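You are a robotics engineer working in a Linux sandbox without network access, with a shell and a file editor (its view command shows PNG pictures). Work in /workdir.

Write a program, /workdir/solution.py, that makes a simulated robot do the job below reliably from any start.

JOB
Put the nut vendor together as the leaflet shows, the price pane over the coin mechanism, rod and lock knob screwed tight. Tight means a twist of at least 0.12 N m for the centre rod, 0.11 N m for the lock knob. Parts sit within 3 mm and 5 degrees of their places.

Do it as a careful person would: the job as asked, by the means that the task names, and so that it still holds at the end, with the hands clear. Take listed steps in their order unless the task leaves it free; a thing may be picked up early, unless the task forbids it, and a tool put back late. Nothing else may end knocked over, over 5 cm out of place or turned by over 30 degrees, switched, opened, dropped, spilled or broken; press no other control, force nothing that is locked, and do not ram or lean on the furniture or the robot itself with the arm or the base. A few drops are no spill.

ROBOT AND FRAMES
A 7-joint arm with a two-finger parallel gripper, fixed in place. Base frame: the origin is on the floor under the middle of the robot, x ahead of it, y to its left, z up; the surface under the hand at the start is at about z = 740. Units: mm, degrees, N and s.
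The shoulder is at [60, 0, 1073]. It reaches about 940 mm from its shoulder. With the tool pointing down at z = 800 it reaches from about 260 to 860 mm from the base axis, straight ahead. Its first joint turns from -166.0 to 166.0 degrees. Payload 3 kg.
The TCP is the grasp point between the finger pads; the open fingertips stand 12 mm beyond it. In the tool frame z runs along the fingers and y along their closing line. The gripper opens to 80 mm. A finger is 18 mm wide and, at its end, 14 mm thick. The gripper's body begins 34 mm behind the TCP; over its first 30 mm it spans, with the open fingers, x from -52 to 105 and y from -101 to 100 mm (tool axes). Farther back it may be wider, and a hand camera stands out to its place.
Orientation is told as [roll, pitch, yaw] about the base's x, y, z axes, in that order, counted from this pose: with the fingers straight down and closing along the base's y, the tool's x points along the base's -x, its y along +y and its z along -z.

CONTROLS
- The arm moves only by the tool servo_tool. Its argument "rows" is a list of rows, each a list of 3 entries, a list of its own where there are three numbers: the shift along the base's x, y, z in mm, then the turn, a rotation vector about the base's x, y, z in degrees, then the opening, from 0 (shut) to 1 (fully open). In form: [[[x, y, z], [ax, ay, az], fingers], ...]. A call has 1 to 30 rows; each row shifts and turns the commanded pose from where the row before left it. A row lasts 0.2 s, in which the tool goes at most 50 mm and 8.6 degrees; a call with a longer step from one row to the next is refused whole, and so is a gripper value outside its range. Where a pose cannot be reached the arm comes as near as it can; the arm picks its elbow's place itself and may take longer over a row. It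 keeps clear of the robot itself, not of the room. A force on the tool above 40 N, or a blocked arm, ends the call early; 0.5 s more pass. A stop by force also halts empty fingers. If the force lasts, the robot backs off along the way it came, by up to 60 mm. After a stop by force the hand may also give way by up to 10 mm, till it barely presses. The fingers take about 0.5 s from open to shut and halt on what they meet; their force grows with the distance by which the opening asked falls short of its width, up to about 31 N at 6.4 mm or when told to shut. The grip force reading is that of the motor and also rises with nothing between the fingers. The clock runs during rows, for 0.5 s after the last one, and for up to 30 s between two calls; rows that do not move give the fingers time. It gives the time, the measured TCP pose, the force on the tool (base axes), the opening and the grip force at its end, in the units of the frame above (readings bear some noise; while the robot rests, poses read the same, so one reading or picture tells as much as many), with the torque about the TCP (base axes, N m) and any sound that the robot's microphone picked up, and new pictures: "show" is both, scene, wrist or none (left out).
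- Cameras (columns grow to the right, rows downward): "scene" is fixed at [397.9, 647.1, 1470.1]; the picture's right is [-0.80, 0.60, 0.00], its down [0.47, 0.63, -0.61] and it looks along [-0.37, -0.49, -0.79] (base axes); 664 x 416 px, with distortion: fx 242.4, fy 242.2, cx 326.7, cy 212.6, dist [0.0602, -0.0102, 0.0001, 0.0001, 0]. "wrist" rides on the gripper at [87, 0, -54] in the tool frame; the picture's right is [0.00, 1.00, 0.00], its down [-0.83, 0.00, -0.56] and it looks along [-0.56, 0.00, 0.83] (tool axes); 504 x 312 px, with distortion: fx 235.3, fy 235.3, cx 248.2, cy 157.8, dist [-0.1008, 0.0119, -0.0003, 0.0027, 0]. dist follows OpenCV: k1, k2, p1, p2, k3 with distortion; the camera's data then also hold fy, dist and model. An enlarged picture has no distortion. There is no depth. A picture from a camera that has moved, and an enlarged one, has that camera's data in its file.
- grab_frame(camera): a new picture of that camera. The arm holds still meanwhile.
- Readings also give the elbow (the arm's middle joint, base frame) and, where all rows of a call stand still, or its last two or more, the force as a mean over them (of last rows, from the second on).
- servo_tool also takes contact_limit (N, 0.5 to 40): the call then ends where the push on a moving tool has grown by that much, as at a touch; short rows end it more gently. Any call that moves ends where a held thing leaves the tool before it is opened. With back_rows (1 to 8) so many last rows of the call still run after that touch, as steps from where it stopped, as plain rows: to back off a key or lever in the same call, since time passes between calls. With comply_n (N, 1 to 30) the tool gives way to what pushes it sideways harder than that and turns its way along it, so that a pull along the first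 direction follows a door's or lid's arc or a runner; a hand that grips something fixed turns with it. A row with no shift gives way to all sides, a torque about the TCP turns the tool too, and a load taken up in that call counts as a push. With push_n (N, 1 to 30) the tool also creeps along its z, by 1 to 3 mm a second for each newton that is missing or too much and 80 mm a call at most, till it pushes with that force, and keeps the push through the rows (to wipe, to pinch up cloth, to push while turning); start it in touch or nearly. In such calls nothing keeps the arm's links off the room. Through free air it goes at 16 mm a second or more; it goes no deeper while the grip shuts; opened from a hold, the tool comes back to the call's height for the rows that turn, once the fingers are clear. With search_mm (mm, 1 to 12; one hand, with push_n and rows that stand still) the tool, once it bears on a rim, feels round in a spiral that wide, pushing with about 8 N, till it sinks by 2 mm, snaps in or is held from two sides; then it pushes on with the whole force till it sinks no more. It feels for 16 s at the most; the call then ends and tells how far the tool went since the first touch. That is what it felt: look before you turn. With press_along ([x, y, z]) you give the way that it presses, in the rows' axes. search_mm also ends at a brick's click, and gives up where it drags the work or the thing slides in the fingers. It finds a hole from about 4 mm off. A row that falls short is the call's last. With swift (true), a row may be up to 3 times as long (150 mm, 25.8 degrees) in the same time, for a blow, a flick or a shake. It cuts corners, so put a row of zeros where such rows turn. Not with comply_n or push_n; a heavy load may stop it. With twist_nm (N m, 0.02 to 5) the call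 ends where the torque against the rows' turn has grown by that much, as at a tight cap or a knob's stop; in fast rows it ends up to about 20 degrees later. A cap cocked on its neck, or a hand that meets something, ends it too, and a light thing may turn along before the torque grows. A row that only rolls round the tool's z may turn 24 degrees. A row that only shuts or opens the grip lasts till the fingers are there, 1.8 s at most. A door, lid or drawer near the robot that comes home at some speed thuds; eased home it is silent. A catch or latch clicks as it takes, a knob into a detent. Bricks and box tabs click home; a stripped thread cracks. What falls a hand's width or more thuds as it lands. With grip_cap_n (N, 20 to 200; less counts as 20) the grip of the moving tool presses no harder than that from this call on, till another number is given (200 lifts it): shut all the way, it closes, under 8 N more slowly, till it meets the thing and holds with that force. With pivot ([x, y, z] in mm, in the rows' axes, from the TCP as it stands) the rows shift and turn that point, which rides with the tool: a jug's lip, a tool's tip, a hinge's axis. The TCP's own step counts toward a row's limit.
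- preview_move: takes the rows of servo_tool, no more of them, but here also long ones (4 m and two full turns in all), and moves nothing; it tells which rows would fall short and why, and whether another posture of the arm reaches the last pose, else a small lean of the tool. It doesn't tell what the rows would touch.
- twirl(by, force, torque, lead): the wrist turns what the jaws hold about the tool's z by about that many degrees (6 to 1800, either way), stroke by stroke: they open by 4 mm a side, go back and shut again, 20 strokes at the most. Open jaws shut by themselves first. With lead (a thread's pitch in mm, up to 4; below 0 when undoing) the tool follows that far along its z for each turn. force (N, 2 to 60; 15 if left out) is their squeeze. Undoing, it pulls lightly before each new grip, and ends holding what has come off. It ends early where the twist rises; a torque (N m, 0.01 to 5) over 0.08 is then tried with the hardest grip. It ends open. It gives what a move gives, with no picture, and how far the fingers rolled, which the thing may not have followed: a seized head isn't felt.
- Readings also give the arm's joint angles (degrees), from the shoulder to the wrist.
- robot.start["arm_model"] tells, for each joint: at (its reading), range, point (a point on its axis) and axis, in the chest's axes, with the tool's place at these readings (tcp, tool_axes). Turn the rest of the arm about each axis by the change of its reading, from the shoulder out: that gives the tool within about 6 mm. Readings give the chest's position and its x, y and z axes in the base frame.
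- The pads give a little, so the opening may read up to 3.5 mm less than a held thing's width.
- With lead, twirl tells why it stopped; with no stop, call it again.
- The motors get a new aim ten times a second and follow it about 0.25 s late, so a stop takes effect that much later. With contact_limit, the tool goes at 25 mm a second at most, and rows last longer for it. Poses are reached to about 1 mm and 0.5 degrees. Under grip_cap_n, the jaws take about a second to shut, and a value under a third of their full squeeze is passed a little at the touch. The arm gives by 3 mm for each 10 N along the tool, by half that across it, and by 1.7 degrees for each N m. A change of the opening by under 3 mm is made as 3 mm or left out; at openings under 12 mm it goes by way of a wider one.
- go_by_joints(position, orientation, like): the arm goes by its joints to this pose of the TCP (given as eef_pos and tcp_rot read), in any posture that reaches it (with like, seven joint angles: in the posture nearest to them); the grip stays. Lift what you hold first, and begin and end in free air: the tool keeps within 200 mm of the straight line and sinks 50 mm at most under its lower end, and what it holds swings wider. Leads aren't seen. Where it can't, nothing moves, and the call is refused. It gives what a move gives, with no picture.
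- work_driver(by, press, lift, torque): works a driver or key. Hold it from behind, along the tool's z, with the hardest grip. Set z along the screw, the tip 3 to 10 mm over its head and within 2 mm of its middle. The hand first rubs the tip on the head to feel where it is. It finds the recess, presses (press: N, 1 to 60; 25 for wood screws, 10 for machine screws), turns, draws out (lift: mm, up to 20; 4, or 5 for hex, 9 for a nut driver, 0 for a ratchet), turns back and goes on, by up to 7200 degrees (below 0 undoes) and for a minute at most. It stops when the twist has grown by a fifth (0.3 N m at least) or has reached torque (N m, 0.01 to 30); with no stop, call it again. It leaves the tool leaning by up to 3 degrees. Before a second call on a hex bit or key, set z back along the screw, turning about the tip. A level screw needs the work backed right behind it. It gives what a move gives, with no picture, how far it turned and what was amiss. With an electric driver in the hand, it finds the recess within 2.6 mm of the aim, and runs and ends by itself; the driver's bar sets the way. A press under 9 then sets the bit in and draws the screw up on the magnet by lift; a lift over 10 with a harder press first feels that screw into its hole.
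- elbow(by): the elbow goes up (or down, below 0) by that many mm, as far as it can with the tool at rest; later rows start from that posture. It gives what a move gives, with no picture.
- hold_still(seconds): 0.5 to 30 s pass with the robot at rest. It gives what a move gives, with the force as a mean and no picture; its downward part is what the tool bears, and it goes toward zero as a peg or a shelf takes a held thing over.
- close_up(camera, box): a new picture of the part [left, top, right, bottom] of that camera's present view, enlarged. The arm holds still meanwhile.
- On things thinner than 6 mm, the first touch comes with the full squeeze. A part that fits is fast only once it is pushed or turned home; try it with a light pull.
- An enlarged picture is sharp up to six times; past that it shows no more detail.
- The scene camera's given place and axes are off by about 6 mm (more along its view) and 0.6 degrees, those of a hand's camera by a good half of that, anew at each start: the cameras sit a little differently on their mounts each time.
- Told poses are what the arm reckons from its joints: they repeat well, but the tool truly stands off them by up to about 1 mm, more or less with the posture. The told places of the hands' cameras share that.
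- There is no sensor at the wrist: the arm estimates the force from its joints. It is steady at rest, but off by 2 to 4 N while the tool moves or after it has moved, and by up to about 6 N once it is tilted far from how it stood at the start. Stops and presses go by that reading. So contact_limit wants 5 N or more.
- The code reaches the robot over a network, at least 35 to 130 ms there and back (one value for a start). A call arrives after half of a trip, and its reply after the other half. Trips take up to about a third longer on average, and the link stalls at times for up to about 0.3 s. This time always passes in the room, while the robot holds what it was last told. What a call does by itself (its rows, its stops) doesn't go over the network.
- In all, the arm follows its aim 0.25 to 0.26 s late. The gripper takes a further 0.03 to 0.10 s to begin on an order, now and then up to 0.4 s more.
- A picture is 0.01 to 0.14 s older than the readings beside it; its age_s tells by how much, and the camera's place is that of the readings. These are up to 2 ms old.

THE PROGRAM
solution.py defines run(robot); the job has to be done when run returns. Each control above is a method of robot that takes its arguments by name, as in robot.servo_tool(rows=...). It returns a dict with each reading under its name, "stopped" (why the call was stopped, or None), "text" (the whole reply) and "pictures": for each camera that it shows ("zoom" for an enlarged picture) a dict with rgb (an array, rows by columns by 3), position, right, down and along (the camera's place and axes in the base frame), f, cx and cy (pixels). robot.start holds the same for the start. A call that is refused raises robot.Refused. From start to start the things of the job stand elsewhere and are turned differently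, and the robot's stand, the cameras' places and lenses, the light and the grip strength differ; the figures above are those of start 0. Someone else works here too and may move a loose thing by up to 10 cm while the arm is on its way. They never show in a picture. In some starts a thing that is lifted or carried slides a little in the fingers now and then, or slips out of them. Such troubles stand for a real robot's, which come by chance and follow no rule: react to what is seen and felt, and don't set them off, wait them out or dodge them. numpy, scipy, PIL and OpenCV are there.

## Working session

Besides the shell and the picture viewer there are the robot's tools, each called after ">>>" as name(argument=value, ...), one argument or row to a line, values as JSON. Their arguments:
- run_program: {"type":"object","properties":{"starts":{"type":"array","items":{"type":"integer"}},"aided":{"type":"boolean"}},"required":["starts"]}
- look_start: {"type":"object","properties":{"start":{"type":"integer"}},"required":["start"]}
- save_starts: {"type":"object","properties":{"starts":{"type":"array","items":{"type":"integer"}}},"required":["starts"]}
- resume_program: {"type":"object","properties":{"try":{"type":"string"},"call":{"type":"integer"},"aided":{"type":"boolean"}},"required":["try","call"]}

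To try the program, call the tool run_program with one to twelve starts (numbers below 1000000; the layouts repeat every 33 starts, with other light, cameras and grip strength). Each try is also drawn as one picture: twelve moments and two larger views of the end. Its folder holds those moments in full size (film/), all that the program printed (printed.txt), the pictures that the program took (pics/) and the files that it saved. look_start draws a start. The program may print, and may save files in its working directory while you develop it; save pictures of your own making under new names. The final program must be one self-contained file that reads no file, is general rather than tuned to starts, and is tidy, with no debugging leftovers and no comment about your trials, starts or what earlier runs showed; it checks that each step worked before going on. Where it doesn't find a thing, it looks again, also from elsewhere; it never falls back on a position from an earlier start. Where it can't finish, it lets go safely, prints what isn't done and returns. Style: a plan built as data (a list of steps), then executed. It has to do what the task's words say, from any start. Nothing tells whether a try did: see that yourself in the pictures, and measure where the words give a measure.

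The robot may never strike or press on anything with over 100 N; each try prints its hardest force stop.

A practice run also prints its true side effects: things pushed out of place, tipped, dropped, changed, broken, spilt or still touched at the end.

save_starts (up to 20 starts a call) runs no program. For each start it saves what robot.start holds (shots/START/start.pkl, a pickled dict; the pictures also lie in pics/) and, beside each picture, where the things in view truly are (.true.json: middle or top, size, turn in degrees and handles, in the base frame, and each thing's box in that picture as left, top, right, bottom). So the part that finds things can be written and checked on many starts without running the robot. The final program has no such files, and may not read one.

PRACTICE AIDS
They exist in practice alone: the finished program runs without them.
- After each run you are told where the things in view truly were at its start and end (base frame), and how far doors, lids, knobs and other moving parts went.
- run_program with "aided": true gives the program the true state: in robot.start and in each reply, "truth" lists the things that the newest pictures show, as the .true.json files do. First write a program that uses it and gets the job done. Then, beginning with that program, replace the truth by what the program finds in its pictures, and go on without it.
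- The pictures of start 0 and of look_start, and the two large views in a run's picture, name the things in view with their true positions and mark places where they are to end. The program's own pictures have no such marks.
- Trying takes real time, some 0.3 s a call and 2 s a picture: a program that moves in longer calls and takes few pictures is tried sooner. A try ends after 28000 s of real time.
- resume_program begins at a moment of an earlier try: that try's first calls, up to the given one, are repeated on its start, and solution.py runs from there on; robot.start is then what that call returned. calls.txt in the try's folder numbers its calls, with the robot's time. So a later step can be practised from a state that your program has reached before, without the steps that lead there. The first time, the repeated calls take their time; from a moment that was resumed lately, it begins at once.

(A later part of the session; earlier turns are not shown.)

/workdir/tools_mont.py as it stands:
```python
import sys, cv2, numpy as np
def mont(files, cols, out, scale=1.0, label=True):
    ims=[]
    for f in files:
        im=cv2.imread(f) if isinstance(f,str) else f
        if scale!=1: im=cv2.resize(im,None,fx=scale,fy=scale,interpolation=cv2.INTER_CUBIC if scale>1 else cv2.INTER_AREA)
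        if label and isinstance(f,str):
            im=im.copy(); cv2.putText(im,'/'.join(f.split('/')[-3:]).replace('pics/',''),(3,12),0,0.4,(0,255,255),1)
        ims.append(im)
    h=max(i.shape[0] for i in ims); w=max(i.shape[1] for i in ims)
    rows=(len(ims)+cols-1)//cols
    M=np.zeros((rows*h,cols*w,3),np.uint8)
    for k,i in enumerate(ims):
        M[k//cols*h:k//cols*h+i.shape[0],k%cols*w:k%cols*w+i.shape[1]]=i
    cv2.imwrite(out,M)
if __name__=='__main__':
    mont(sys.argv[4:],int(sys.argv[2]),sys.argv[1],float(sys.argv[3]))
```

```bash
cd /workdir && cat dev/p1_geom.py dev/p2_vision.py
```

```text
import contextlib
import functools
import itertools
from collections import namedtuple

import cv2
import numpy as np
from scipy.spatial.transform import Rotation

TABLE = 740.0
UP = np.array([0.0, 0.0, 1.0])


# ---------------------------------------------------------------- poses

def pose(x=0.0, y=0.0, z=0.0, yaw=0.0):
    c, s = np.cos(np.radians(yaw)), np.sin(np.radians(yaw))
    return np.array([[c, -s, 0, x], [s, c, 0, y], [0, 0, 1, z], [0, 0, 0, 1.0]])


def frame(rot=np.eye(3), at=(0, 0, 0)):
    T = np.eye(4)
    T[:3, :3], T[:3, 3] = rot, at
    return T


def turn(vector):
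    return Rotation.from_rotvec(np.asarray(vector, float), degrees=True).as_matrix()


def turn_between(A, B):
    """Rotation vector (degrees, base axes) that takes pose A's axes to pose B's."""
    return Rotation.from_matrix(B[:3, :3] @ A[:3, :3].T).as_rotvec(degrees=True)


def inv(T):
    return frame(T[:3, :3].T, -T[:3, :3].T @ T[:3, 3])


def apply(T, points):
    return np.asarray(points, float) @ T[:3, :3].T + T[:3, 3]


def shifted(T, by):
    return frame(T[:3, :3], T[:3, 3] + by)


def nudged(T, step, about):
    """T shifted by step[:3] and turned by step[3:] (degrees) about a point."""
    R = turn(step[3:])
    return frame(R @ T[:3, :3], about + R @ (T[:3, 3] - about) + step[:3])


def upright(T, z):
    """T standing level at the height z."""
    return pose(T[0, 3], T[1, 3], z, yaw_of(T))


def yaw_of(T):
    return np.degrees(np.arctan2(T[1, 0] - T[0, 1], T[0, 0] + T[1, 1]))


def lean_of(T):
    return np.degrees(np.arccos(np.clip(T[2, 2], -1, 1)))


def wrap(angle, period=360.0):
    return (angle + period / 2) % period - period / 2


def norm(v):
    return np.linalg.norm(v, axis=-1)


def unit(v):
    return v / np.maximum(norm(v), 1e-9)[..., None]


# ---------------------------------------------------------------- shapes

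class Prism:
    """An upright prism, round or with a convex outline; a hole if cut."""

    def __init__(self, z0, z1, outline=None, centre=None, radius=None, cut=False, edges="tbs"):
        self.z0, self.z1, self.cut, self.edges = z0, z1, cut, edges
        self.outline, self.centre, self.radius = outline, centre, radius
        if outline is not None:
            side = unit(np.roll(outline, -1, 0) - outline)
            self.normals = np.c_[side[:, 1], -side[:, 0]]
            self.offsets = (self.normals * outline).sum(1)
        else:
            angles = np.arange(16) * np.pi / 8
            outline = centre + radius * np.c_[np.cos(angles), np.sin(angles)]
        self.corners = np.array([(x, y, z) for x, y in outline for z in (z0, z1)])
        self.low, self.high = self.corners.min(0), self.corners.max(0)

    def holds(self, p):
        inside = (p[:, 2] >= self.z0) & (p[:, 2] <= self.z1)
        q = p[inside, :2]
        if self.outline is None:
            inside[inside] = ((q - self.centre) ** 2).sum(1) <= self.radius ** 2
        else:
            inside[inside] = (q @ self.normals.T <= self.offsets).all(1)
        return inside

    def samples(self, gap, edges):
        """Points and directions along the top (t), bottom (b) and upright (s) edges."""
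        def line(a, b):
            n = min(int(norm(b - a) / gap + 0.937), 70 if a[2] == b[2] else 40)
            share = (np.arange(n) + 0.5)[:, None] / max(n, 1)
            return np.c_[a + share * (b - a), np.tile(unit(b - a), (n, 1))]

        out = [np.zeros((0, 6))]
        for z in [z for key, z in (("t", self.z1), ("b", self.z0)) if key in edges]:
            if self.outline is None:
                n = max(16, int(2 * np.pi * self.radius / gap + 0.437))
                a = (np.arange(n) + 0.5) * 2 * np.pi / n
                ring = self.centre + self.radius * np.c_[np.cos(a), np.sin(a)]
                out.append(np.c_[ring, np.full(n, z), -np.sin(a), np.cos(a), np.zeros(n)])
            else:
                out += [line(np.r_[a, z], np.r_[b, z]) for a, b in zip(self.outline, np.roll(self.outline, -1, 0))]
        if self.outline is not None and "s" in edges:
            out += [line(np.r_[a, self.z0], np.r_[a, self.z1]) for a in self.outline]
        return np.vstack(out)


def block(x0, x1, y0, y1, z0, z1, **more):
    (x0, x1), (y0, y1) = sorted((x0, x1)), sorted((y0, y1))
    return Prism(z0, z1, outline=np.array([[x0, y0], [x1, y0], [x1, y1], [x0, y1]], float), **more)


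def square(side, z0, z1, x=0.0, y=0.0, **more):
    return block(x - side / 2, x + side / 2, y - side / 2, y + side / 2, z0, z1, **more)


def disc(diameter, z0, z1, x=0.0, y=0.0, **more):
    return Prism(z0, z1, centre=np.array([x, y], float), radius=diameter / 2, **more)


class Shape:
    """Prisms added and cut in their order, with the outer edges that a picture can show."""

    def __init__(self, prisms, gap=2.0, clear=False):
        self.prisms, self.gap, self.clear = prisms, gap, clear
        self.lows, self.highs = np.array([(p.low, p.high) for p in prisms if not p.cut]).transpose(1, 0, 2)
        self.low, self.high = self.lows.min(0), self.highs.max(0)
        self.middle = (self.low + self.high) / 2
        self.corners = np.array(list(itertools.product(*zip(self.low, self.high))))
        self.points, self.tangents, self.outward = self.outer([p.samples(gap, p.edges) for p in prisms])
        self.rims = self.outer([p.samples(max(gap, 2.5), "t") for p in prisms])[0]

    def outer(self, samples):
        """Those edge samples that lie on a convex edge: their points, directions and outward normals."""
        p, t = np.hsplit(np.vstack(samples), 2)
        a = unit(np.cross(t, np.where(np.abs(t[:, 2:]) > 0.5, [0.8, 0.6, 0], UP)))
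        angles = np.radians(np.arange(16) * 22.5 + 11)[:, None, None]
        ring = np.cos(angles) * a + np.sin(angles) * np.cross(t, a)
        filled = self.holds((p + 0.2 * ring).reshape(-1, 3)).reshape(16, -1)
        kept = (filled.sum(0) > 0) & (filled.sum(0) < 7)
        return p[kept], t[kept], -unit((ring * filled[..., None]).sum(0))[kept]

    def holds(self, p):
        inside = np.zeros(len(p), bool)
        for prism in self.prisms:
            inside[prism.holds(p)] = not prism.cut
        return inside

    def distance(self, points):
        """The least distance from the points to the boxes round the solid pieces; below 0 inside."""
        beyond = np.maximum(self.lows - points[:, None], points[:, None] - self.highs)
        return (norm(np.maximum(beyond, 0)) + np.minimum(beyond.max(-1), 0)).min()

    def edges_from(self, eye):
        """The edges, with the flanks of round pieces as seen from the eye (own axes)."""
        out = [np.c_[self.points, self.tangents, self.outward]]
        for c in self.prisms:
            if c.outline is None and not c.cut and "s" in c.edges:
                d = eye[:2] - c.centre
                if norm(d) > 2 * c.radius:
                    n = int((c.z1 - c.z0) / self.gap + 0.937)
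                    z = c.z0 + (np.arange(n) + 0.5) / n * (c.z1 - c.z0)
                    for side in (-1, 1):
                        a = np.arctan2(d[1], d[0]) + side * np.arccos(c.radius / norm(d))
                        r = np.array([np.cos(a), np.sin(a)])
                        out.append(np.c_[np.tile(c.centre + c.radius * r, (n, 1)), z, np.tile(np.r_[UP, r, 0], (n, 1))])
        out = np.vstack(out)
        return out[:, :3], out[:, 3:6], out[:, 6:]

    def hides(self, points, eye):
        """Which of the points this shape hides from the eye (own axes)."""
        hidden = np.zeros(len(points), bool)
        ray = unit(eye - points)
        ray[np.abs(ray) < 1e-9] = 1e-9
        a, b = (self.low - points) / ray, (self.high - points) / ray
        near = np.maximum(np.minimum(a, b).max(1), 0)
        far = np.minimum(np.maximum(a, b).min(1), norm(eye - points))
        through = np.flatnonzero(far > near)
        if len(through) and not self.clear:
            steps = np.r_[0.1, 0.5, 1.0, np.arange(1.8, (far - near)[through].max(), 1.6)]
            along = near[through, None] + steps
            rows, cols = np.nonzero(along < far[through, None])
            hit = self.holds(points[through[rows]] + along[rows, cols, None] * ray[through[rows]])
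            hidden[through[rows[hit]]] = True
        return hidden


# ---------------------------------------------------------------- pictures and fitting

class View:
    """A picture without distortion, its camera's pose, and the things that hide others in it."""

    def __init__(self, picture, mount=np.eye(4), screens=()):
        self.rgb, self.f = picture["rgb"], picture["f"]
        self.centre = np.array([picture["cx"], picture["cy"]]) - 0.5
        axes = np.array([picture["right"], picture["down"], picture["along"]]).T
        self.told = frame(Rotation.from_matrix(axes).as_matrix(), picture["position"])
        self.pose = self.told @ mount
        self.size = np.array(self.rgb.shape[1::-1])
        self.screens = list(screens)
        self.smooth = cv2.GaussianBlur(self.rgb.astype(np.float32), (0, 0), 0.7)

    @property
    def eye(self):
        return self.pose[:3, 3]

    def project(self, points):
        q = (points - self.eye) @ self.pose[:3, :3]
        return q[..., :2] / np.maximum(q[..., 2:], 1.0) * self.f + self.centre

    def ground(self, pixels, z):
        """Where the pixels' rays meet the level z."""
        pixels = np.asarray(pixels, float)
        ray = np.concatenate([(pixels - self.centre) / self.f, np.ones(pixels.shape[:-1] + (1,))], -1) @ self.pose[:3, :3].T
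        return self.eye + ray * (z - self.eye[2]) / np.minimum(ray[..., 2:], -1e-3)

    def within(self, pixels, margin=3):
        return ((pixels > margin) & (pixels < self.size - 1 - margin)).all(-1)

    def scale(self, point):
        """Pixels to a millimetre at that point."""
        return self.f / max((point - self.eye) @ self.pose[:3, 2], 1.0)

    def colours(self, pixels):
        flat = pixels.reshape(len(pixels), -1, 2).astype(np.float32)
        got = cv2.remap(self.smooth, flat, None, cv2.INTER_CUBIC, borderMode=cv2.BORDER_REPLICATE)
        return got.reshape(pixels.shape[:-1] + (3,))

    def hidden(self, points, others=()):
        out = np.zeros(len(points), bool)
        for shape, T in [*others, *self.screens]:
            out |= shape.hides(apply(inv(T), points), apply(inv(T), self.eye))
        return out

    def visible(self, shape, T, others=(), most=1500):
        """The shape's edge points and directions (own axes) that this view shows."""
        p, t, outward = (a[::1 + len(a) // most] for a in shape.edges_from(apply(inv(T), self.eye)))
        keep = self.within(self.project(apply(T, p)))
        keep &= norm(np.cross(unit(apply(inv(T), self.eye) - p), t)) > 0.2
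        keep[keep] = ~self.hidden(apply(T, p[keep] + 0.15 * outward[keep]), [(shape, T), *others])
        return p[keep], t[keep]

    def lines(self, T, p, t):
        """Pixels of edge points and the unit normals of their edges in the picture."""
        at = self.project(apply(T, p))
        along = unit(self.project(apply(T, p + 0.1 * t)) - at)
        return at, np.c_[-along[:, 1], along[:, 0]]

    def edges_near(self, at, normal, reach):
        """For each point, the offset to the likeliest edge along its normal, and that edge's strength."""
        steps = np.arange(-reach - 1.5, reach + 1.6, 0.5)
        along = np.c_[normal[:, 1], -normal[:, 0]]
        grid = at[:, None] + steps[:, None] * normal[:, None]
        strip = np.mean([self.colours(grid + k * along[:, None]) for k in (-1.5, 0, 1.5)], 0)
        slope = norm(strip[:, 2:] - strip[:, :-2])
        steps = steps[2:-2]
        left, mid, right = slope[:, :-2], slope[:, 1:-1], slope[:, 2:]
        strength = np.clip((mid - 1.5) / (mid + 5.0), 0, 1) * ((mid >= left) & (mid > right))
        best = np.argmax(strength * np.exp(-0.5 * (steps / (0.8 * reach)) ** 2), 1)
        pick = np.arange(len(at)), best
        bend = np.minimum(left[pick] - 2 * mid[pick] + right[pick], -1e-6)
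        return steps[best] + np.clip(0.25 * (left[pick] - right[pick]) / bend, -0.5, 0.5), strength[pick]

    def strip_end(self, point, across, reach, second):
        """Where, within reach of the point, a strip 3 mm wide changes its look, and again `second` mm on, while the ground beside it does not."""
        middles = point + np.arange(-reach, reach, 0.1)[:, None] * unit(np.cross(point - self.eye, across))
        lanes = np.array([-0.75, -0.25, 0.25, 0.75]) + np.array([[0], [-3.4], [3.4]])
        profile = cv2.blur(self.colours(self.project(middles[:, None, None] + lanes[..., None] * across)).mean(2), (1, 5))
        slope, middles = norm(profile[4:] - profile[:-4]), middles[2:-2]
        clarity = slope[:, 0] / (slope[:, 0] + 1.5 * slope[:, 1:].sum(1) + 30)
        clarity += 0.8 * np.roll(clarity, -round(10 * second))
        return middles[np.argmax(clarity * (1.5 + np.exp(-(norm(middles - point) / 2) ** 2)))]

    def strip_offset(self, points, across):
        """How far across from the points lies the middle of a strip 2 to 3 mm wide."""
        steps = np.arange(-34, 35) * 0.1
        profile = self.colours(self.project(points[:, None] + steps[:, None] * across)).mean(0)
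        slope = np.convolve(norm(profile[2:] - profile[:-2]), [1, 2, 1], "same")
        middles = np.arange(17, len(slope) - 17)
        mirrored = sum(np.minimum(slope[middles - half], slope[middles + half]) for half in range(8, 18))
        return steps[1 + middles[np.argmax(mirrored)]]

    def responses(self, spread):
        """For eight edge directions, how clearly such an edge runs within `spread` pixels."""
        gx, gy = (cv2.Sobel(self.smooth, -1, *d, ksize=3) / 8 for d in ((1, 0), (0, 1)))
        slopes = [norm(gx * np.cos(a) + gy * np.sin(a)) for a in np.arange(8) * np.pi / 8]
        size = 2 * int(spread) + 1
        kernel = cv2.getStructuringElement(cv2.MORPH_ELLIPSE, (size, size))
        out = []
        for k, slope in enumerate(slopes):
            clean = np.maximum(slope - 1.5 * slopes[k - 4] - 1.5, 0).astype(np.float32)
            out.append(cv2.GaussianBlur(cv2.dilate(clean / (clean + 5), kernel), (0, 0), 0.5 + 0.5 * spread))
        return np.array(out)


def scan(view, shape, poses, shifts, spread, others=(), keep=1):
    """Tries each pose with each shift, `spread` mm apart; gives the best shift of the best poses."""
    maps = view.responses(0.6 * spread * view.scale(apply(poses[0], shape.middle)))
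    found = []
    for T in poses:
        p, t = view.visible(shape, T, others, 500)
        if len(p) < 12:
            continue
        normal = view.lines(T, p, t)[1]
        bins = np.round(np.arctan2(normal[:, 1], normal[:, 0]) * 8 / np.pi).astype(int) % 8
        at = view.project(apply(T, p) + shifts[:, None])
        u, v = np.clip(np.round(at), 0, view.size - 1).astype(int).transpose(2, 0, 1)
        score = np.where(view.within(at, 0), maps[bins, v, u], 0.1).mean(1)
        found.append((score.max(), shifted(T, shifts[score.argmax()])))
    return [T for _, T in sorted(found, key=lambda pair: -pair[0])[:keep]]


def level_scan(view, shape, T, span, count, yaws, others, keep=1):
    """A scan over level shifts up to `span` and the given turns."""
    grid = np.linspace(-span, span, 2 * count + 1)
    poses = [nudged(T, np.array([0, 0, 0, 0, 0, yaw]), apply(T, shape.middle)) for yaw in yaws]
    return scan(view, shape, poses, np.array([(x, y, 0) for x in grid for y in grid]), span / count, others, keep)


def adjust(items, slack, values, reaches):
    """Finds the values that draw shapes' edges onto the edges in pictures.

    items: (view, shape, place, others), where place(values) is the shape's pose.
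    slack: how far each value is expected to lie from zero.
    Gives the values and, for each item, the numbers of edge points that fit and that are in view.
    """
    stiff = np.diag(1 / np.maximum(np.asarray(slack, float), 1e-3) ** 2)
    for k, reach in enumerate(reaches):
        if k in (0, 2):
            seen = [view.visible(shape, place(values), others) for view, shape, place, others in items]
        counts = np.array([len(p) for p, _ in seen])
        if counts.sum() < 10:
            return values, 0 * counts, counts
        rows, errors, strengths = [], [], []
        for (view, _, place, _), (p, t) in zip(items, seen):
            if len(p):
                at, normal = view.lines(place(values), p, t)
                offset, strength = view.edges_near(at, normal, reach)
                moved = [view.project(apply(place(values + step), p)) for step in 0.01 * np.eye(len(values))]
                rows.append(((np.array(moved) - at) * normal).sum(-1).T / 0.01)
                errors.append(offset)
                strengths.append(strength)
        J, error, strength = np.vstack(rows), np.concatenate(errors), np.concatenate(strengths)
        trust = strength * np.repeat(np.minimum(1.0, 60 / np.maximum(counts, 1)), counts) / 0.35 ** 2
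        step = np.zeros(len(values))
        for width in (1.5 * reach, 1.0 * reach, 0.7 * reach, 0.7 * reach):
            w = trust * np.clip(1 - ((error - J @ step) / width) ** 2, 0, 1) ** 2
            step = np.linalg.solve(J.T @ (J * w[:, None]) + stiff, J.T @ (w * error) - stiff @ values)
        values = values + step
    good = (np.abs(error - J @ step) < 0.9) & (strength > 0.2)
    return values, np.array([part.sum() for part in np.split(good, np.cumsum(counts)[:-1])]), counts


Fit = namedtuple("Fit", "pose share points")


def fit(views, shape, prior, slack, others=(), start=None, about=None, axes=np.eye(3), reaches=(6, 4, 2.5, 1.5, 1.5)):
    """The shape's pose in the views, and the share of its visible edge points that lie on edges.

    slack: the expected error of `prior`, as shifts (mm) and turns (degrees)
    along `axes` about the shape's point `about`. The search begins at `start`.
    """
    about = shape.middle if about is None else about
    pivot = apply(prior, about)

    def place(values):
        return nudged(prior, np.r_[axes @ values[:3], axes @ values[3:]], pivot)

    start = prior if start is None else start
    values = np.r_[(apply(start, about) - pivot) @ axes, turn_between(prior, start) @ axes]
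    values, good, counts = adjust([(view, shape, place, others) for view in views], slack, values, reaches)
    return Fit(place(values), good.sum() / max(counts.sum(), 1), int(counts.sum()))


ON_TABLE = (6, 6, 0.3, 0.1, 0.1, 6)
UNCALIBRATED = (6, 6, 6, 0.4, 0.4, 6)


def match(view, kind, rough, span, others=(), any_yaw=False, slack=ON_TABLE):
    """The best fit of a standing part within `span` of a rough pose."""
    shape = kind.shape
    step = np.clip(400 / norm((shape.high - shape.low)[:2]), 2.5, 8)
    yaws = np.arange(0, kind.period, step) if any_yaw else step * np.arange(-2, 3)
    fits = [Fit(rough, 0.0, 0)]
    for coarse in level_scan(view, shape, rough, span, 10, yaws if kind.period else [0], others, 3):
        for fine in level_scan(view, shape, coarse, 1 + span / 8, 5, [-step / 3, 0, step / 3] if kind.period else [0], others):
            fits.append(fit([view], shape, fine, slack, others, reaches=(4, 3, 2, 1.5, 1.5)))
    best = max(fits, key=lambda found: found.share)
    if any_yaw and kind.period == 360 and best.points:
        pivot = apply(best.pose, (0, kind.patch[2], 0))
        for yaw in (90, 180, 270):
            turned = nudged(best.pose, np.array([0, 0, 0, 0, 0, yaw]), pivot)
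            fits.append(fit([view], shape, turned, slack, others, reaches=(4, 3, 2, 1.5, 1.5)))
    return max(fits, key=lambda found: found.share)
```

```bash
cd /workdir && cat dev/tail.py dev/t_job.py dev/off.py tmp/ed.py tmp/feas.py build.sh sheet.sh; ls runs | tail -30; nproc; free -g
```

```text
# ================================================================ DEV ONLY
import pickle as _pickle, sys as _sys, os as _os, time as _time
_LOG=[]; _T0=_time.time()
def _draw(view,items,others=(),text=None,scale=1):
    im=cv2.resize(np.ascontiguousarray(view.rgb[:,:,::-1]),None,fx=scale,fy=scale,interpolation=cv2.INTER_CUBIC)
    for shape,T in items:
        p,t=view.visible(shape,T,others)
        if not len(p): continue
        at,n=view.lines(T,p,t); off,st=view.edges_near(at,n,1.5)
        for a,o,s in zip(at,off,st):
            q=((a+0.5)*scale-0.5)*16
            cv2.circle(im,(int(q[0]),int(q[1])),10,(0,255,0) if abs(o)<0.9 and s>0.2 else (255,0,255),-1,cv2.LINE_AA,4)
    if text: cv2.putText(im,text,(3,14),0,0.5,(0,255,255),1)
    return im
def _names(): return {id(v.shape):k for k,v in globals().items() if isinstance(v,Kind) and k!='PRICE_PANE'}|{id(v):'='+k for k,v in globals().items() if isinstance(v,Shape)}
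def _items(items):
    n=_names(); return [(n[id(s)],T.copy()) for s,T in items if id(s) in n]
class _Robot:
    def __init__(s,r): s._r=r; s.start=r.start; s.Refused=r.Refused; s.n=0; s.npic=0; s.clock=0
    def __getattr__(s,name):
        f=getattr(s._r,name)
        def g(**k):
            s.n+=1
            try: r=f(**k)
            except s.Refused as e: log('   REFUSED',name,str(e)[:300]); raise
            s.clock=r.get('clock',s.clock)
            if name!='close_up' and 'eef_pos' in r:
                extra=[l for l in r['text'].split('\n') if ':' not in l or l.split(':')[0] not in ('clock','eef_pos','tcp_rot','force','mean force','moment','width','finger_force','joint angles','elbow','chest position','chest axes','stops so far')]
                with open('arm.txt','a') as f_: f_.write(f"{s.n} {r['clock']} {_sys._getframe(3).f_code.co_name}/{_sys._getframe(2).f_code.co_name} {name} {len(k.get('rows',()))} at{r['eef_pos']} rot{r['tcp_rot']} q{np.round(r['joint angles']).astype(int).tolist()} F{r['force']} M{r['moment']} w{r['width']} {' | '.join(extra)[:300]}\n")
            if r.get('stopped'): log(f'   #{s.n} stop:',r['stopped'][:70])
            if name=='close_up': s.npic+=1; s.last=r['pictures']['zoom']
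            return r
        return g
VERBOSE=True
_lastview=[None]
_pic=Bench.picture
def _picture(self,*a,**k):
    v=_pic(self,*a,**k); v.n=self.robot.n; _lastview[0]=v
    with open('log.pkl','ab') as f: _pickle.dump(dict(n=v.n,pic=self.robot.last,T=self.arm.pose,w=self.arm.width,mount=self.mount,by=_sys._getframe(1).f_code.co_name),f)
    return v
Bench.picture=_picture
def _note(tag,views,shape,prior,others,r,**more):
    name=_names().get(id(shape),'?'); v=views[0]; d=r.pose[:3,3]-prior[:3,3]
    txt=f"{v.n} {tag} {name} {r.share:.2f}/{r.points}"
    log('   ',txt,'at',r.pose[:3,3].round(1),round(yaw_of(r.pose),1),'d',d.round(2),turn_between(prior,r.pose).round(1))
    _os.makedirs('dbg',exist_ok=True); cv2.imwrite(f'dbg/{v.n:04d}_{tag}_{name.strip("=")}.jpg',_draw(v,[(shape,r.pose)],others,txt),[1,92])
    with open('fits.pkl','ab') as f: _pickle.dump(dict(n=[v.n for v in views],tag=tag,name=name,prior=prior,others=_items(others),pose=r.pose,share=r.share,points=r.points,**more),f)
_match,_fit=match,fit; _depth=[0]
def match(view,kind,rough,span,others=(),**k):
    _depth[0]+=1
    try: r=_match(view,kind,rough,span,others,**k)
    finally: _depth[0]-=1
    _note(_sys._getframe(1).f_code.co_name,[view],kind.shape,rough,others,r,span=span,k=k); return r
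def fit(views,shape,prior,slack,others=(),**k):
    r=_fit(views,shape,prior,slack,others,**k)
    if not _depth[0] and _sys._getframe(1).f_code.co_name not in ('look_at_part','look_at_pane'): _note(_sys._getframe(1).f_code.co_name,views,shape,prior,others,r,slack=slack,k=k)
    return r
np.set_printoptions(suppress=True,linewidth=200)

_slip=Fitter.look_in_hand
def _look_in_hand(self,*a):
    prior=self.arm.pose@self.in_hand; _slip(self,*a); T=self.arm.pose@self.in_hand; v=_lastview[0]; o=self.others(self.held)
    p,t=v.visible(self.held.shape,T,o); sh=0
    if len(p): off,st=v.edges_near(*v.lines(T,p,t),1.5); sh=np.mean((abs(off)<0.9)&(st>0.2))
    _note('inhand',[v],self.held.shape,prior,o,Fit(T,sh,len(p)),tool=self.arm.pose)
Fitter.look_in_hand=_look_in_hand
def log(*a):
    with open('log.txt','a') as f: print(*a,file=f)
def _wrap(cls,name,show):
    f=getattr(cls,name)
    def g(self,*a,**k):
        r=f(self,*a,**k); t=show(self,a,r)
        if t: log(f'  #{self.robot.n} {name}',t)
        return r
    setattr(cls,name,g)
_wrap(Fitter,'approach',lambda b,a,g: g and f"cost {g.cost:.1f} at{g.grip.at} tilt {np.degrees(np.arcsin(g.tool[2,0])):.0f} tw {twist(a[0].pose@g.tool):.0f}>{twist(a[1].pose@pose(yaw=g.turn)@g.tool):.0f} st {stretch(a[0].pose@g.tool):.0f} early {g.early}")
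_wrap(Fitter,'take',lambda b,a,r: f"width {b.gripped} F{b.arm.force}")
_wrap(Fitter,'insert',lambda b,a,r: f"{'JAM ' if r>2.5 else ''}left {r:.1f} off{a[3]} F{b.arm.force}")
_wrap(Fitter,'sits',lambda b,a,r: str(r))
_wrap(Bench,'seek',lambda b,a,r: f"SEEK {a[0].kind.name} {a[0].middle.round(0)}")
_wrap(Bench,'unwind',lambda b,a,r: str(np.round(b.arm.joints)))
_wrap(Fitter,'halfway',lambda b,a,r: f"HALFWAY {r and r.pose[:3,3].round()}")
_wrap(Fitter,'mouth',lambda b,a,r: b.held.shape.clear and f"{(inv(a[0].pose)@r)[:2,3].round(2)} {yaw_of(inv(a[0].pose)@r):.2f}")
_wrap(Arm,'land',lambda b,a,r: str(b.error(*a[:2]).round(2)))
_wrap(Fitter,'plain_behind',lambda b,a,r: None)
_wrap(Arm,'twirl',lambda b,a,r: f"{r} rolled {b.reply.get('fingers rolled')} at {b.at}")
_ti=Trouble.__init__
def _tinit(self,msg): _ti(self,msg); log('TROUBLE',msg); print('TROUBLE',msg[:70])
Trouble.__init__=_tinit
_se=View.strip_end
def _strip_end(v,point,across,*a):
    e=_se(v,point,across,*a); s=(e-point)@unit(np.cross(point-v.eye,across)); im=np.ascontiguousarray(v.rgb[:,:,::-1]).copy()
    for q,c in ((point,(0,0,255)),(e,(0,255,255))):
        for y in (-3,3): cv2.circle(im,tuple(np.round(v.project(q+y*across)).astype(int).tolist()),2,c,-1)
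    cv2.putText(im,f'{v.n} {s:.2f}',(3,14),0,0.5,(0,255,255),1); _os.makedirs('dbg',exist_ok=True); cv2.imwrite(f'dbg/{v.n:04d}_end.jpg',im); log('    end',v.n,round(s,2)); return e
View.strip_end=_strip_end
def _save(b,k):
    ix={id(t):i for i,t in enumerate(b.things)}; names={id(v):n for n,v in globals().items() if isinstance(v,Kind)}
    d=dict(things=[(names[id(t.kind)],t.pose,ix.get(id(t.carrier))) for t in b.things],levels=[t.level for t in b.things],seated=[ix[id(t)] for t in b.seated],mount=b.mount,camera=b.camera,lens=b.lens,
           aim=b.arm.aim,opening=b.arm.opening,table=b.chart.table,n=b.robot.n,k=k)
    _pickle.dump(d,open(f'state{k}.pkl','wb'))
def _restore(robot):
    "resume: /workdir/resume.txt holds the path of a state file"
    d=_pickle.load(open(open('/workdir/resume.txt').read().strip(),'rb'))
    r=_Robot(robot); r.n=d['n']; rep=r.hold_still(seconds=0.5)
    r.start=dict(rep,pictures=dict(wrist=d['lens'])); b=Fitter(r)
    b.things=[Thing(globals()[n],T) for n,T,_ in d['things']]
    for t,(_,_,c) in zip(b.things,d['things']): t.carrier=None if c is None else b.things[c]
    for t,z in zip(b.things,d.get('levels') or [t.pose[2,3] for t in b.things]): t.level=z
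    b.seated=[b.things[i] for i in d['seated']]; b.mount=d['mount']; b.camera=d['camera']; b.arm.aim=d['aim']; b.arm.opening=d['opening']
    b.chart=Chart([],d['table']); return b,d['k']
def run(robot):
    b=None
    try:
        if robot.start.get('clock',0)<0.5:
            b=Fitter(_Robot(robot)); b.take_stock(); k0=0
            log('mount',b.mount[:3,3].round(2),turn_between(np.eye(4),b.mount).round(2))
        else: b,k0=_restore(robot)
        for k in range(k0,min(len(PLAN),int(open('/workdir/last.txt').read()))):
            _save(b,k); log(f'STEP {k} {PLAN[k].kind.name} after call {b.robot.n} clock {b.robot.clock:.0f} real {_time.time()-_T0:.0f}')
            b.do(PLAN[k])
        _save(b,k+1); print('END after call',b.robot.n,'real',round(_time.time()-_T0))
    except Trouble as e: print('GAVE UP at step',k if b.chart and 'k' in dir() else None,e)
    b.stand_clear()
    try:
        t=b.all(BODY)[0]
        b.travel(within_reach(b.aimed(t.middle+(0,0,60),430,0,-5))); cv2.imwrite('end.png',b.picture(np.vstack([t.corners,t.corners+(0,0,120)]),5).rgb[:,:,::-1])
    except Exception as e: print('no end view',e)
exec(open('/workdir/dev/core.py').read())
for _f in ('p6_grasp','p7_job'): exec(open(f'/workdir/dev/{_f}.py').read())
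import time
def state(path):
    d=pickle.load(open(path,'rb')); b=Fitter.__new__(Fitter)
    b.things=[Thing(globals()[n],T) for n,T,_ in d['things']]
    for t,(_,_,c) in zip(b.things,d['things']): t.carrier=None if c is None else b.things[c]
    for t,z in zip(b.things,d.get('levels') or [t.pose[2,3] for t in b.things]): t.level=z
    b.seated=[b.things[i] for i in d['seated']]; b.held=None; b.mount=d['mount']; b.camera=d['camera']; b.chart=Chart([],d['table']); return b
def tilt_of(g): return round(np.degrees(np.arcsin(g.tool[2,0])))
def sub(f,a,b):
    f='/workdir/dev/'+dict(g='p1_geom',v='p2_vision',parts='p3_parts',arm='p4_arm',bench='p5_bench',grasp='p6_grasp',job='p7_job').get(f,f)+'.py'
    s=open(f).read(); assert s.count(a)==1,(f,s.count(a),a); open(f,'w').write(s.replace(a,b))
def swap(f,start,end,new):
    f='/workdir/dev/'+dict(g='p1_geom',v='p2_vision',parts='p3_parts',arm='p4_arm',bench='p5_bench',grasp='p6_grasp',job='p7_job').get(f,f)+'.py'
    s=open(f).read(); assert s.count(start)==1,(f,start); a=s.index(start); b=s.index(end,a+1) if end else len(s); open(f,'w').write(s[:a]+new+s[b:])
exec(open('/workdir/dev/off.py').read())
def sim(path):
    b=state(path); d=pickle.load(open(path,'rb')); out=[]
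    for step in PLAN[d['k']:]:
        base=b.all(step.onto)[0]
        for seat in sorted(step.seats,key=lambda s:-radius((base.pose@s)[:3,3])):
            part=min((t for t in b.all(step.kind) if t not in b.seated),key=lambda t:radius(t.middle)); tg=Target(base,seat,step.entry)
            t0=time.time(); g=choose_grasp(part.kind,part.pose,tg.pose,tg.entry,b.others(part)); txt=f"{g.cost:.0f}/{tilt_of(g)}" if g else f"NONE(r{radius(part.middle):.0f})"
            if not g and not part.shape.clear:
                h=b.halfway(part,tg); txt+=f"->{h and h.pose[:2,3].round()}"
            if not g or g.cost>9 or time.time()-t0>3: out.append(f"{step.kind.name[-5:]}:"+txt+(f"[{time.time()-t0:.0f}s]" if time.time()-t0>3 else ''))
            part.pose,part.carrier,part.level=shifted(tg.pose@pose(yaw=g.turn if g else 0),-step.thread.depth*UP if step.thread else 0),base,tg.level; b.seated.append(part)
    return ' '.join(out)
if __name__=='__main__':
    for p in sys.argv[1:]: print(p.split('/')[-2],sim(p))
#!/bin/bash
# build.sh [test file]: dev build; build.sh final: clean build
cd /workdir/dev
if [ "$1" = final ]; then cat p[0-9]_*.py > ../solution.py; else cat p[0-9]_*.py tail.py $@ > ../solution.py; fi
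python3 -m py_compile ../solution.py
#!/bin/bash
# sheet.sh run from to [cols] [scale]: overlays of calls from..to
python3 - "$@" <<'P'
import sys,glob,os; sys.path.insert(0,'/workdir')
from tools_mont import *
run,a,b=sys.argv[1],int(sys.argv[2]),int(sys.argv[3])
f=[x for x in sorted(glob.glob(f'/workdir/runs/{run}/dbg/*.jpg')) if a<=int(os.path.basename(x)[:4])<=b]
mont(f,int(sys.argv[4]) if len(sys.argv)>4 else 3,'/workdir/tmp/m.png',float(sys.argv[5]) if len(sys.argv)>5 else 1,False)
P
022_start3
023_start3
024_start12
024_start9
025_start9
026_start12
026_start4
027_start3
028_start3
029_start3
030_start0
030_start1
030_start2
030_start4
031_start1
032_start1
033_start1
034_start0
035_start12
035_start2
035_start4
035_start5
036_start11
036_start2
036_start3
036_start4
036_start6
036_start7
036_start8
036_start9
2
               total        used        free      shared  buff/cache   available
Mem:               3           0           3           0           0           3
Swap:              0           0           0
```

```bash
cd /workdir && cat dev/core.py | head -110; for r in runs/035* runs/036*; do grep -h " recheck " $r/log.txt; done | awk '{split($4,a,"/"); n[$3]++; s[$3]=s[$3]" "$4} END{for(k in n) print k,n[k],s[k]}' | cut -c1-2500
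```

```text
import pickle,sys,os
for _f in ('p1_geom','p2_vision','p3_parts','p4_arm','p5_bench'): exec(open(f'/workdir/dev/{_f}.py').read())
sys.path.insert(0,'/workdir')
from tools_mont import mont
def tukey(error, width): return np.clip(1 - (error / width) ** 2, 0, 1) ** 2
def load(run): return pickle.load(open(f'/workdir/runs/{run}/log.pkl','rb'))
def draw(view,items,scale=2,others=(),crop=None,text=None):
    im=cv2.resize(np.ascontiguousarray(view.rgb[:,:,::-1]),None,fx=scale,fy=scale,interpolation=cv2.INTER_CUBIC)
    allp=[]
    for shape,T in items:
        p,t=view.visible(shape,T,others)
        if not len(p): continue
        at,n=view.lines(T,p,t); off,st=view.edges_near(at,n,1.5); allp.append(at)
        for a,o,s in zip(at,off,st):
            c=(0,255,0) if abs(o)<0.9 and s>0.2 else (255,0,255)
            q=((a+0.5)*scale-0.5)*16
            cv2.circle(im,(int(q[0]),int(q[1])),12,c,-1,cv2.LINE_AA,4)
    if crop is not None and allp:
        a=np.vstack(allp)*scale; lo=np.maximum(a.min(0)-crop,0).astype(int); hi=(a.max(0)+crop).astype(int); im=np.ascontiguousarray(im[lo[1]:hi[1],lo[0]:hi[0]])
    if text: cv2.putText(im,text,(3,14),0,0.5,(0,255,255),1)
    return im
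def ortho(view,T,xr,yr,ppm=6,grid=10):
    "picture on the plane z=0 of frame T"
    xs=np.arange(xr[0],xr[1],1/ppm); ys=np.arange(yr[1],yr[0],-1/ppm)
    X,Y=np.meshgrid(xs,ys); P=apply(T,np.stack([X,Y,0*X],-1)); uv=view.project(P).astype(np.float32)
    im=cv2.remap(np.ascontiguousarray(view.rgb[:,:,::-1]),uv,None,cv2.INTER_CUBIC); ov=im.copy()
    for x in np.arange(np.ceil(xr[0]/grid)*grid,xr[1],grid):
        u=int(round((x-xr[0])*ppm)); cv2.line(ov,(u,0),(u,im.shape[0]),(0,255,255),1); cv2.putText(im,'%g'%x,(u+2,10),0,0.35,(0,255,255),1);cv2.putText(ov,'%g'%x,(u+2,10),0,0.35,(0,255,255),1)
    for y in np.arange(np.ceil(yr[0]/grid)*grid,yr[1],grid):
        v=int(round((yr[1]-y)*ppm)); cv2.line(ov,(0,v),(im.shape[1],v),(0,255,255),1); cv2.putText(im,'%g'%y,(0,v-2),0,0.35,(0,255,255),1);cv2.putText(ov,'%g'%y,(0,v-2),0,0.35,(0,255,255),1)
    return cv2.addWeighted(im,0.7,ov,0.3,0)
XZ=frame(np.array([[1,0,0],[0,0,-1],[0,1,0.]]))  # plane x,z
YZ=frame(np.array([[0,0,1],[1,0,0],[0,1,0.]]))  # plane y,z
def bundle(objs,mount=np.eye(4),free_mount=True,view_sigma=(0.35,0.03),reaches=(8,6,4,3,2,1.5,1.5,1.5),verbose=True):
    """objs: list of dict(make,dims,free,T,views,slack)."""
    allv=[]
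    for o in objs:
        for v in o['views']:
            if not any(v is a for a in allv): allv.append(v)
    for v in allv: v.corr=getattr(v,'corr',np.zeros(6))
    def setp(v,m,c): v.pose=nudged(v.told@m,c,v.told[:3,3])
    idx={}; n=6
    for i,v in enumerate(allv): idx[id(v)]=n; n+=6
    for o in objs: o['i']=n; n+=6+len(o['free']); o.setdefault('T0',o['T'].copy()); o.setdefault('d0',dict(o['dims']))
    for reach in reaches:
        Js=[];E=[];W=[]
        for o in objs:
            sh=o['make'](**o['dims']); alts=[]
            for k in o['free']:
                alts.append(o['make'](**{**o['dims'],k:o['dims'][k]+1e-3}))
            T=o['T']; o['n']=0
            for v in o['views']:
                setp(v,mount,v.corr); eye=apply(inv(T),v.eye)
                p,t,ow=sh.edges_from(eye); keep=v.within(v.project(apply(T,p)))&(norm(np.cross(unit(eye-p),t))>0.2)
                keep[keep]=~v.hidden(apply(T,p[keep]+0.15*ow[keep]),[(sh,T),*o.get('others',[])])
                if keep.sum()<5: continue
                p=p[keep];t=t[keep]; at,nn=v.lines(T,p,t); off,st=v.edges_near(at,nn,reach)
                J=np.zeros((len(p),n)); P=apply(T,p)
                for j,s in enumerate(0.01*np.eye(6)):
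                    J[:,o['i']+j]=((v.project(apply(nudged(T,s,T[:3,3]),p))-at)*nn).sum(1)/0.01
                    setp(v,mount@frame(turn(s[3:]),s[:3]),v.corr); J[:,j]=((v.project(P)-at)*nn).sum(1)/0.01
                    setp(v,mount,v.corr+s); J[:,idx[id(v)]+j]=((v.project(P)-at)*nn).sum(1)/0.01
                    setp(v,mount,v.corr)
                for j,a in enumerate(alts):
                    q=a.edges_from(eye)[0]
                    if len(q)!=len(keep): continue
                    J[:,o['i']+6+j]=np.clip(((v.project(apply(T,q[keep]))-at)*nn).sum(1)/1e-3,-50,50)
                Js.append(J);E.append(off);W.append(st)
        J=np.vstack(Js);e=np.concatenate(E);st=np.concatenate(W)
        pr=np.zeros(n);cur=np.zeros(n)
        pr[:6]=1/np.array([4,4,4,.5,.5,.5])**2 if free_mount else 1e8
        if free_mount: cur[:6]=np.r_[mount[:3,3],turn_between(np.eye(4),mount)]
        for v in allv: i=idx[id(v)]; pr[i:i+6]=1/np.repeat(view_sigma,3)**2; cur[i:i+6]=v.corr
        for o in objs:
            i=o['i']; pr[i:i+6]=1/np.array(o['slack'],float)**2; cur[i:i+6]=np.r_[o['T'][:3,3]-o['T0'][:3,3],turn_between(o['T0'],o['T'])]
            pr[i+6:i+6+len(o['free'])]=1/2**2; cur[i+6:i+6+len(o['free'])]=[o['dims'][k]-o['d0'][k] for k in o['free']]
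        s=np.zeros(n)
        for wd in (1.5,1,0.7,0.7):
            w=st*tukey(e-J@s,wd*reach)*0.2/0.35**2; H=J.T@(J*w[:,None])+np.diag(pr); s=np.linalg.solve(H,J.T@(w*e)-pr*cur)
        mount=mount@frame(turn(s[3:6]),s[:3])
        for v in allv: v.corr=v.corr+s[idx[id(v)]:idx[id(v)]+6]; setp(v,mount,v.corr)
        for o in objs:
            i=o['i']; o['T']=nudged(o['T'],s[i:i+6],o['T'][:3,3])
            for j,k in enumerate(o['free']): o['dims'][k]+=s[i+6+j]
    sd=np.sqrt(np.diag(np.linalg.inv(H))); r=e-J@s
    if verbose:
        print('share',np.mean((abs(r)<0.9)&(st>0.2)).round(2),'rms',np.std(r[(abs(r)<0.9)&(st>0.2)]).round(2),'mount',mount[:3,3].round(2),turn_between(np.eye(4),mount).round(3),sd[:6].round(2))
        for o in objs:
            print(o['make'].__name__,o['T'][:3,3].round(2),round(yaw_of(o['T']),2),'lean',round(lean_of(o['T']),2),' '.join(f"{k}={o['dims'][k]:.2f}({sd[o['i']+6+j]:.2f})" for j,k in enumerate(o['free'])))
    return mount
def stream(path):
    out=[]
    with open(path,'rb') as f:
        while True:
            try: out.append(pickle.load(f))
            except EOFError: return out
def views_of(run,mount=None):
    "call number -> View"
    L=stream(f'/workdir/runs/{run}/log.pkl'); out={}
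    for l in L:
        v=View(l['pic'],L[-1]['mount'] if mount is None else mount,[(finger_shape(round(l['w'])),l['T'])]); v.n=l['n']; v.T=l['T']; v.by=l['by']; v.run=run; out[l['n']]=v
    return out
def fits_of(run): return stream(f'/workdir/runs/{run}/fits.pkl')
def shape_of(name): return globals()[name[1:]] if name[0]=='=' else globals()[name].shape
def others_of(f): return [(shape_of(n),T) for n,T in f['others']]
np.set_printoptions(precision=2,suppress=True,linewidth=200)
WHEEL 80  0.91/384 0.98/387 0.93/342 0.97/193 0.97/154 0.93/177 0.96/164 0.96/476 0.92/384 0.91/358 0.89/299 0.95/177 0.86/233 0.83/118 0.92/435 0.94/403 0.94/361 0.91/302 0.95/166 0.87/236 0.96/124 0.93/452 0.96/385 0.94/343 0.93/305 0.96/170 0.97/172 0.93/147 0.96/476 0.92/397 0.90/352 0.89/300 0.97/170 0.84/246 0.94/120 0.95/473 0.89/400 0.87/359 0.88/314 0.98/181 0.82/254 0.92/126 0.96/473 0.95/389 0.95/350 0.94/193 0.96/165 0.88/229 0.96/119 0.95/474 0.91/393 0.90/389 0.95/385 0.92/356 0.90/289 0.94/173 0.95/176 0.97/154 0.94/438 0.93/397 0.92/354 0.91/347 0.91/298 0.85/239 0.93/119 0.94/473 0.93/406 0.94/403 0.94/358 0.94/298 0.99/173 0.97/176 0.96/154 0.92/474 0.93/405 0.90/357 0.87/307 0.96/175 0.87/231 0.93/119
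MECHANISM 14  0.74/298 0.76/330 0.67/330 0.81/493 0.78/424 0.62/343 0.73/334 0.65/342 0.78/335 0.72/336 0.87/487 0.87/495 0.78/365 0.65/336
LID 39  0.91/391 0.91/391 0.93/367 0.95/358 0.89/389 0.10/383 0.91/388 0.92/365 0.93/358 0.89/364 0.87/361 0.91/371 0.91/360 0.89/435 0.85/435 0.88/435 0.93/435 0.89/435 0.91/392 0.97/258 0.96/250 0.91/395 0.74/356 0.78/353 0.91/388 0.89/359 0.84/351 0.91/393 1.00/315 1.00/341 0.99/341 0.99/341 0.89/394 0.93/397 0.92/358 0.94/349 0.88/391 0.88/387 0.89/369
PANE_RACK 84  0.91/793 0.98/802 0.98/802 0.99/794 0.85/798 0.86/866 0.91/802 0.89/864 0.90/802 0.89/866 0.93/798 0.96/793 0.94/865 0.96/797 0.93/864 0.94/799 0.93/866 0.94/798 0.93/865 0.95/799 0.92/865 0.94/801 0.93/867 0.93/792 0.96/864 0.94/792 0.96/864 0.96/802 0.96/873 0.95/802 0.92/865 0.93/798 0.95/868 0.94/802 0.92/867 0.92/798 0.91/864 0.94/799 0.90/864 0.96/799 0.93/870 0.92/798 0.92/864 0.94/802 0.96/871 0.95/802 0.95/868 0.92/798 0.90/796 0.84/867 0.83/792 0.90/792 0.95/802 0.96/802 0.98/793 0.93/792 0.96/802 0.97/802 0.98/793 0.94/796 0.97/802 0.96/802 0.99/792 0.86/793 0.89/802 0.97/802 0.96/792 0.89/793 0.94/802 0.98/802 0.95/802 0.99/792 0.94/793 0.91/802 0.98/802 0.99/792 0.93/792 0.95/802 0.97/802 1.00/792 0.82/792 0.93/802 0.96/802 0.95/793
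BODY 67  0.95/594 0.95/606 0.97/404 0.90/434 0.96/225 0.98/201 0.95/597 0.94/605 0.93/414 0.90/406 0.87/357 0.95/168 0.87/449 0.85/511 0.96/396 0.94/418 0.99/156 0.99/194 0.91/587 0.92/585 0.95/412 0.96/388 0.99/98 0.91/146 0.91/596 0.95/606 0.95/412 0.95/386 0.90/337 0.96/171 0.89/592 0.86/599 0.91/408 0.88/398 0.85/277 0.93/163 0.92/594 0.96/602 0.94/414 0.93/389 0.99/180 0.94/156 0.99/638 0.90/432 0.91/505 0.95/423 0.91/388 0.97/144 0.98/198 0.91/420 0.88/491 0.96/411 0.94/388 0.99/142 0.96/152 0.92/581 0.96/589 0.94/418 0.94/387 1.00/171 0.00/0 0.87/595 0.87/602 0.97/412 0.94/391 1.00/207 0.99/195
DRAWER 11  0.92/375 0.83/321 0.88/372 0.92/320 0.69/352 0.74/399 0.87/348 0.79/374 0.87/331 0.90/351 0.80/351
COVER 13  0.91/413 0.86/411 0.92/414 0.09/290 0.76/311 0.86/425 0.86/411 0.92/410 0.84/411 0.87/407 0.95/413 0.95/413 0.90/396
DECK 403  0.99/667 0.96/397 0.95/395 0.92/506 0.95/497 0.97/550 0.94/551 0.92/316 0.90/289 0.86/295 0.90/291 0.94/422 0.91/403 0.89/412 0.88/370 0.88/552 0.91/407 0.89/447 0.84/431 0.86/414 0.86/432 0.89/516 0.85/433 0.81/389 0.72/159 0.76/200 0.93/654 0.96/513 0.84/454 0.89/510 0.91/492 0.89/511 0.92/499 0.91/508 0.91/499 0.87/551 0.88/590 0.91/295 0.91/297 0.89/300 0.85/292 0.92/427 0.90/424 0.91/338 0.86/374 0.87/509 0.94/459 0.90/500 0.92/417 0.89/500 0.95/434 0.89/510 0.94/478 0.90/481 0.94/466 0.90/516 0.95/481 0.88/523 0.93/435 0.88/497 0.93/458 0.91/466 0.89/525 0.95/462 0.90/491 0.95/470 0.88/518 0.96/474 0.90/507 0.93/413 0.89/527 0.94/466 0.89/502 0.94/483 0.89/505 0.97/444 0.90/502 0.95/488 0.93/446 0.90/497 0.90/446 0.88/506 0.91/478 0.89/495 0.91/391 0.87/510 0.90/480 0.90/518 0.91/472 0.89/523 0.92/465 0.90/490 0.91/479 0.89/504 0.90/476 0.90/629 0.96/411 0.96/467 0.89/554 0.89/285 0.91/283 0.93/592 0.91/592 0.95/298 0.95/281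 0.90/271 0.87/248 0.90/458 0.87/438 0.87/396 0.87/369 0.83/508 0.92/412 0.84/479 0.86/373 0.74/527 0.82/466 0.79/436 0.83/469 0.81/373 0.78/144 0.73/186 0.98/610 0.97/390 0.94/476 0.93/436 0.92/422 0.95/591 0.96/591 0.96/281 0.98/270 0.90/247 0.94/233 0.90/465 0.93/453 0.91/427 0.93/424 0.92/545 0.91/472 0.88/497 0.87/456 0.87/534 0.84/461 0.83/491 0.88/468 0.57/87 0.26/68 0.59/87 0.22/74 0.59/87 0.23/71 0.57/84 0.29/72 0.59/79 0.29/77 0.57/88 0.24/68 0.64/84 0.27/78 0.62/84 0.24/74 0.88/442 0.60/97 0.28/90 0.59/95 0.39/70 0.59/98 0.27/88 0.56/95 0.34/88 0.57/93 0.38/68 0.60/94 0.22/76 0.60/88 0.35/77 0.62/79 0.31/61 0.86/415 0.60/91 0.30/87 0.59/93 0.32/87 0.60/95 0.31/65 0.60/94 0.30/86 0.59/95 0.29/69 0.59/94 0.33/67 0.58/89 0.28/68 0.58/93 0.33/67 0.85/445 0.60/92 0.23/56 0.58/90 0.39/61 0.57/90 0.38/66 0.57/84 0.22/79 0.57/88 0.27/79 0.60/88 0.18/66 0.60/85 0.20/76 0.59/87 0.22/82 0.85/443 0.57/97 0.39/69 0.58/95 0.36/89 0.57/93 0.37/70 0.61/94 0.39/69 0.60/89 0.23/83 0.61/84 0.26/65 0.66/82 0.23/95 0.60/84 0.28/64 0.93/654 0.96/534 0.83/453 0.91/529 0.92/502 0.91/571 0.92/570 0.92/304 0.91/304 0.90/305 0.88/282 0.92/435 0.92/422 0.84/387 0.85/379 0.93/481 0.96/459 0.83/528 0.85/440 0.83/472 0.83/438 0.82/529 0.84/478 0.72/180 0.74/228 0.90/658 0.94/435 0.91/454 0.87/540 0.84/512 0.87/528 0.88/513 0.87/537 0.84/542 0.89/554 0.85/546 0.95/185 0.98/171 0.94/156 0.92/166 0.89/379 0.92/450 0.86/247 0.83/389 0.83/492 0.92/385 0.84/447 0.88/411 0.79/396 0.82/445 0.76/533 0.74/403 0.55/145 0.70/200 0.92/651 0.92/456 0.96/
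KNOB 9  0.99/99 0.99/99 0.85/99 0.95/99 0.99/99 0.95/99 0.09/99 0.99/99 0.99/99
SLEEVE 33  0.93/237 0.98/241 0.95/241 0.95/252 0.95/250 0.94/250 0.94/247 0.96/247 0.95/247 0.97/249 0.96/246 0.94/240 0.96/252 0.92/252 0.95/252 0.97/254 0.95/252 0.92/251 0.97/246 0.94/240 0.94/245 0.95/252 0.98/251 0.97/241 0.96/251 0.94/250 0.98/248 0.94/249 0.96/250 0.96/240 0.95/250 0.93/250 0.94/247
POST 40  0.88/302 0.93/305 0.85/308 0.86/304 0.90/308 0.94/306 0.95/308 0.76/433 0.92/304 0.85/306 0.87/308 0.83/306 0.95/306 0.95/306 0.96/312 0.94/306 0.87/308 0.90/308 0.97/312 0.85/311 0.86/298 0.87/298 0.83/298 0.85/296 0.93/306 0.95/303 0.89/316 0.84/321 0.90/306 0.95/306 0.89/307 0.85/308 0.89/306 0.91/306 0.86/306 0.87/308 0.92/302 0.88/304 0.82/306 0.80/305
ROD 10  0.95/253 0.91/257 0.92/250 0.80/259 0.93/264 0.91/250 0.95/261 0.92/258 0.93/264 0.84/262
```

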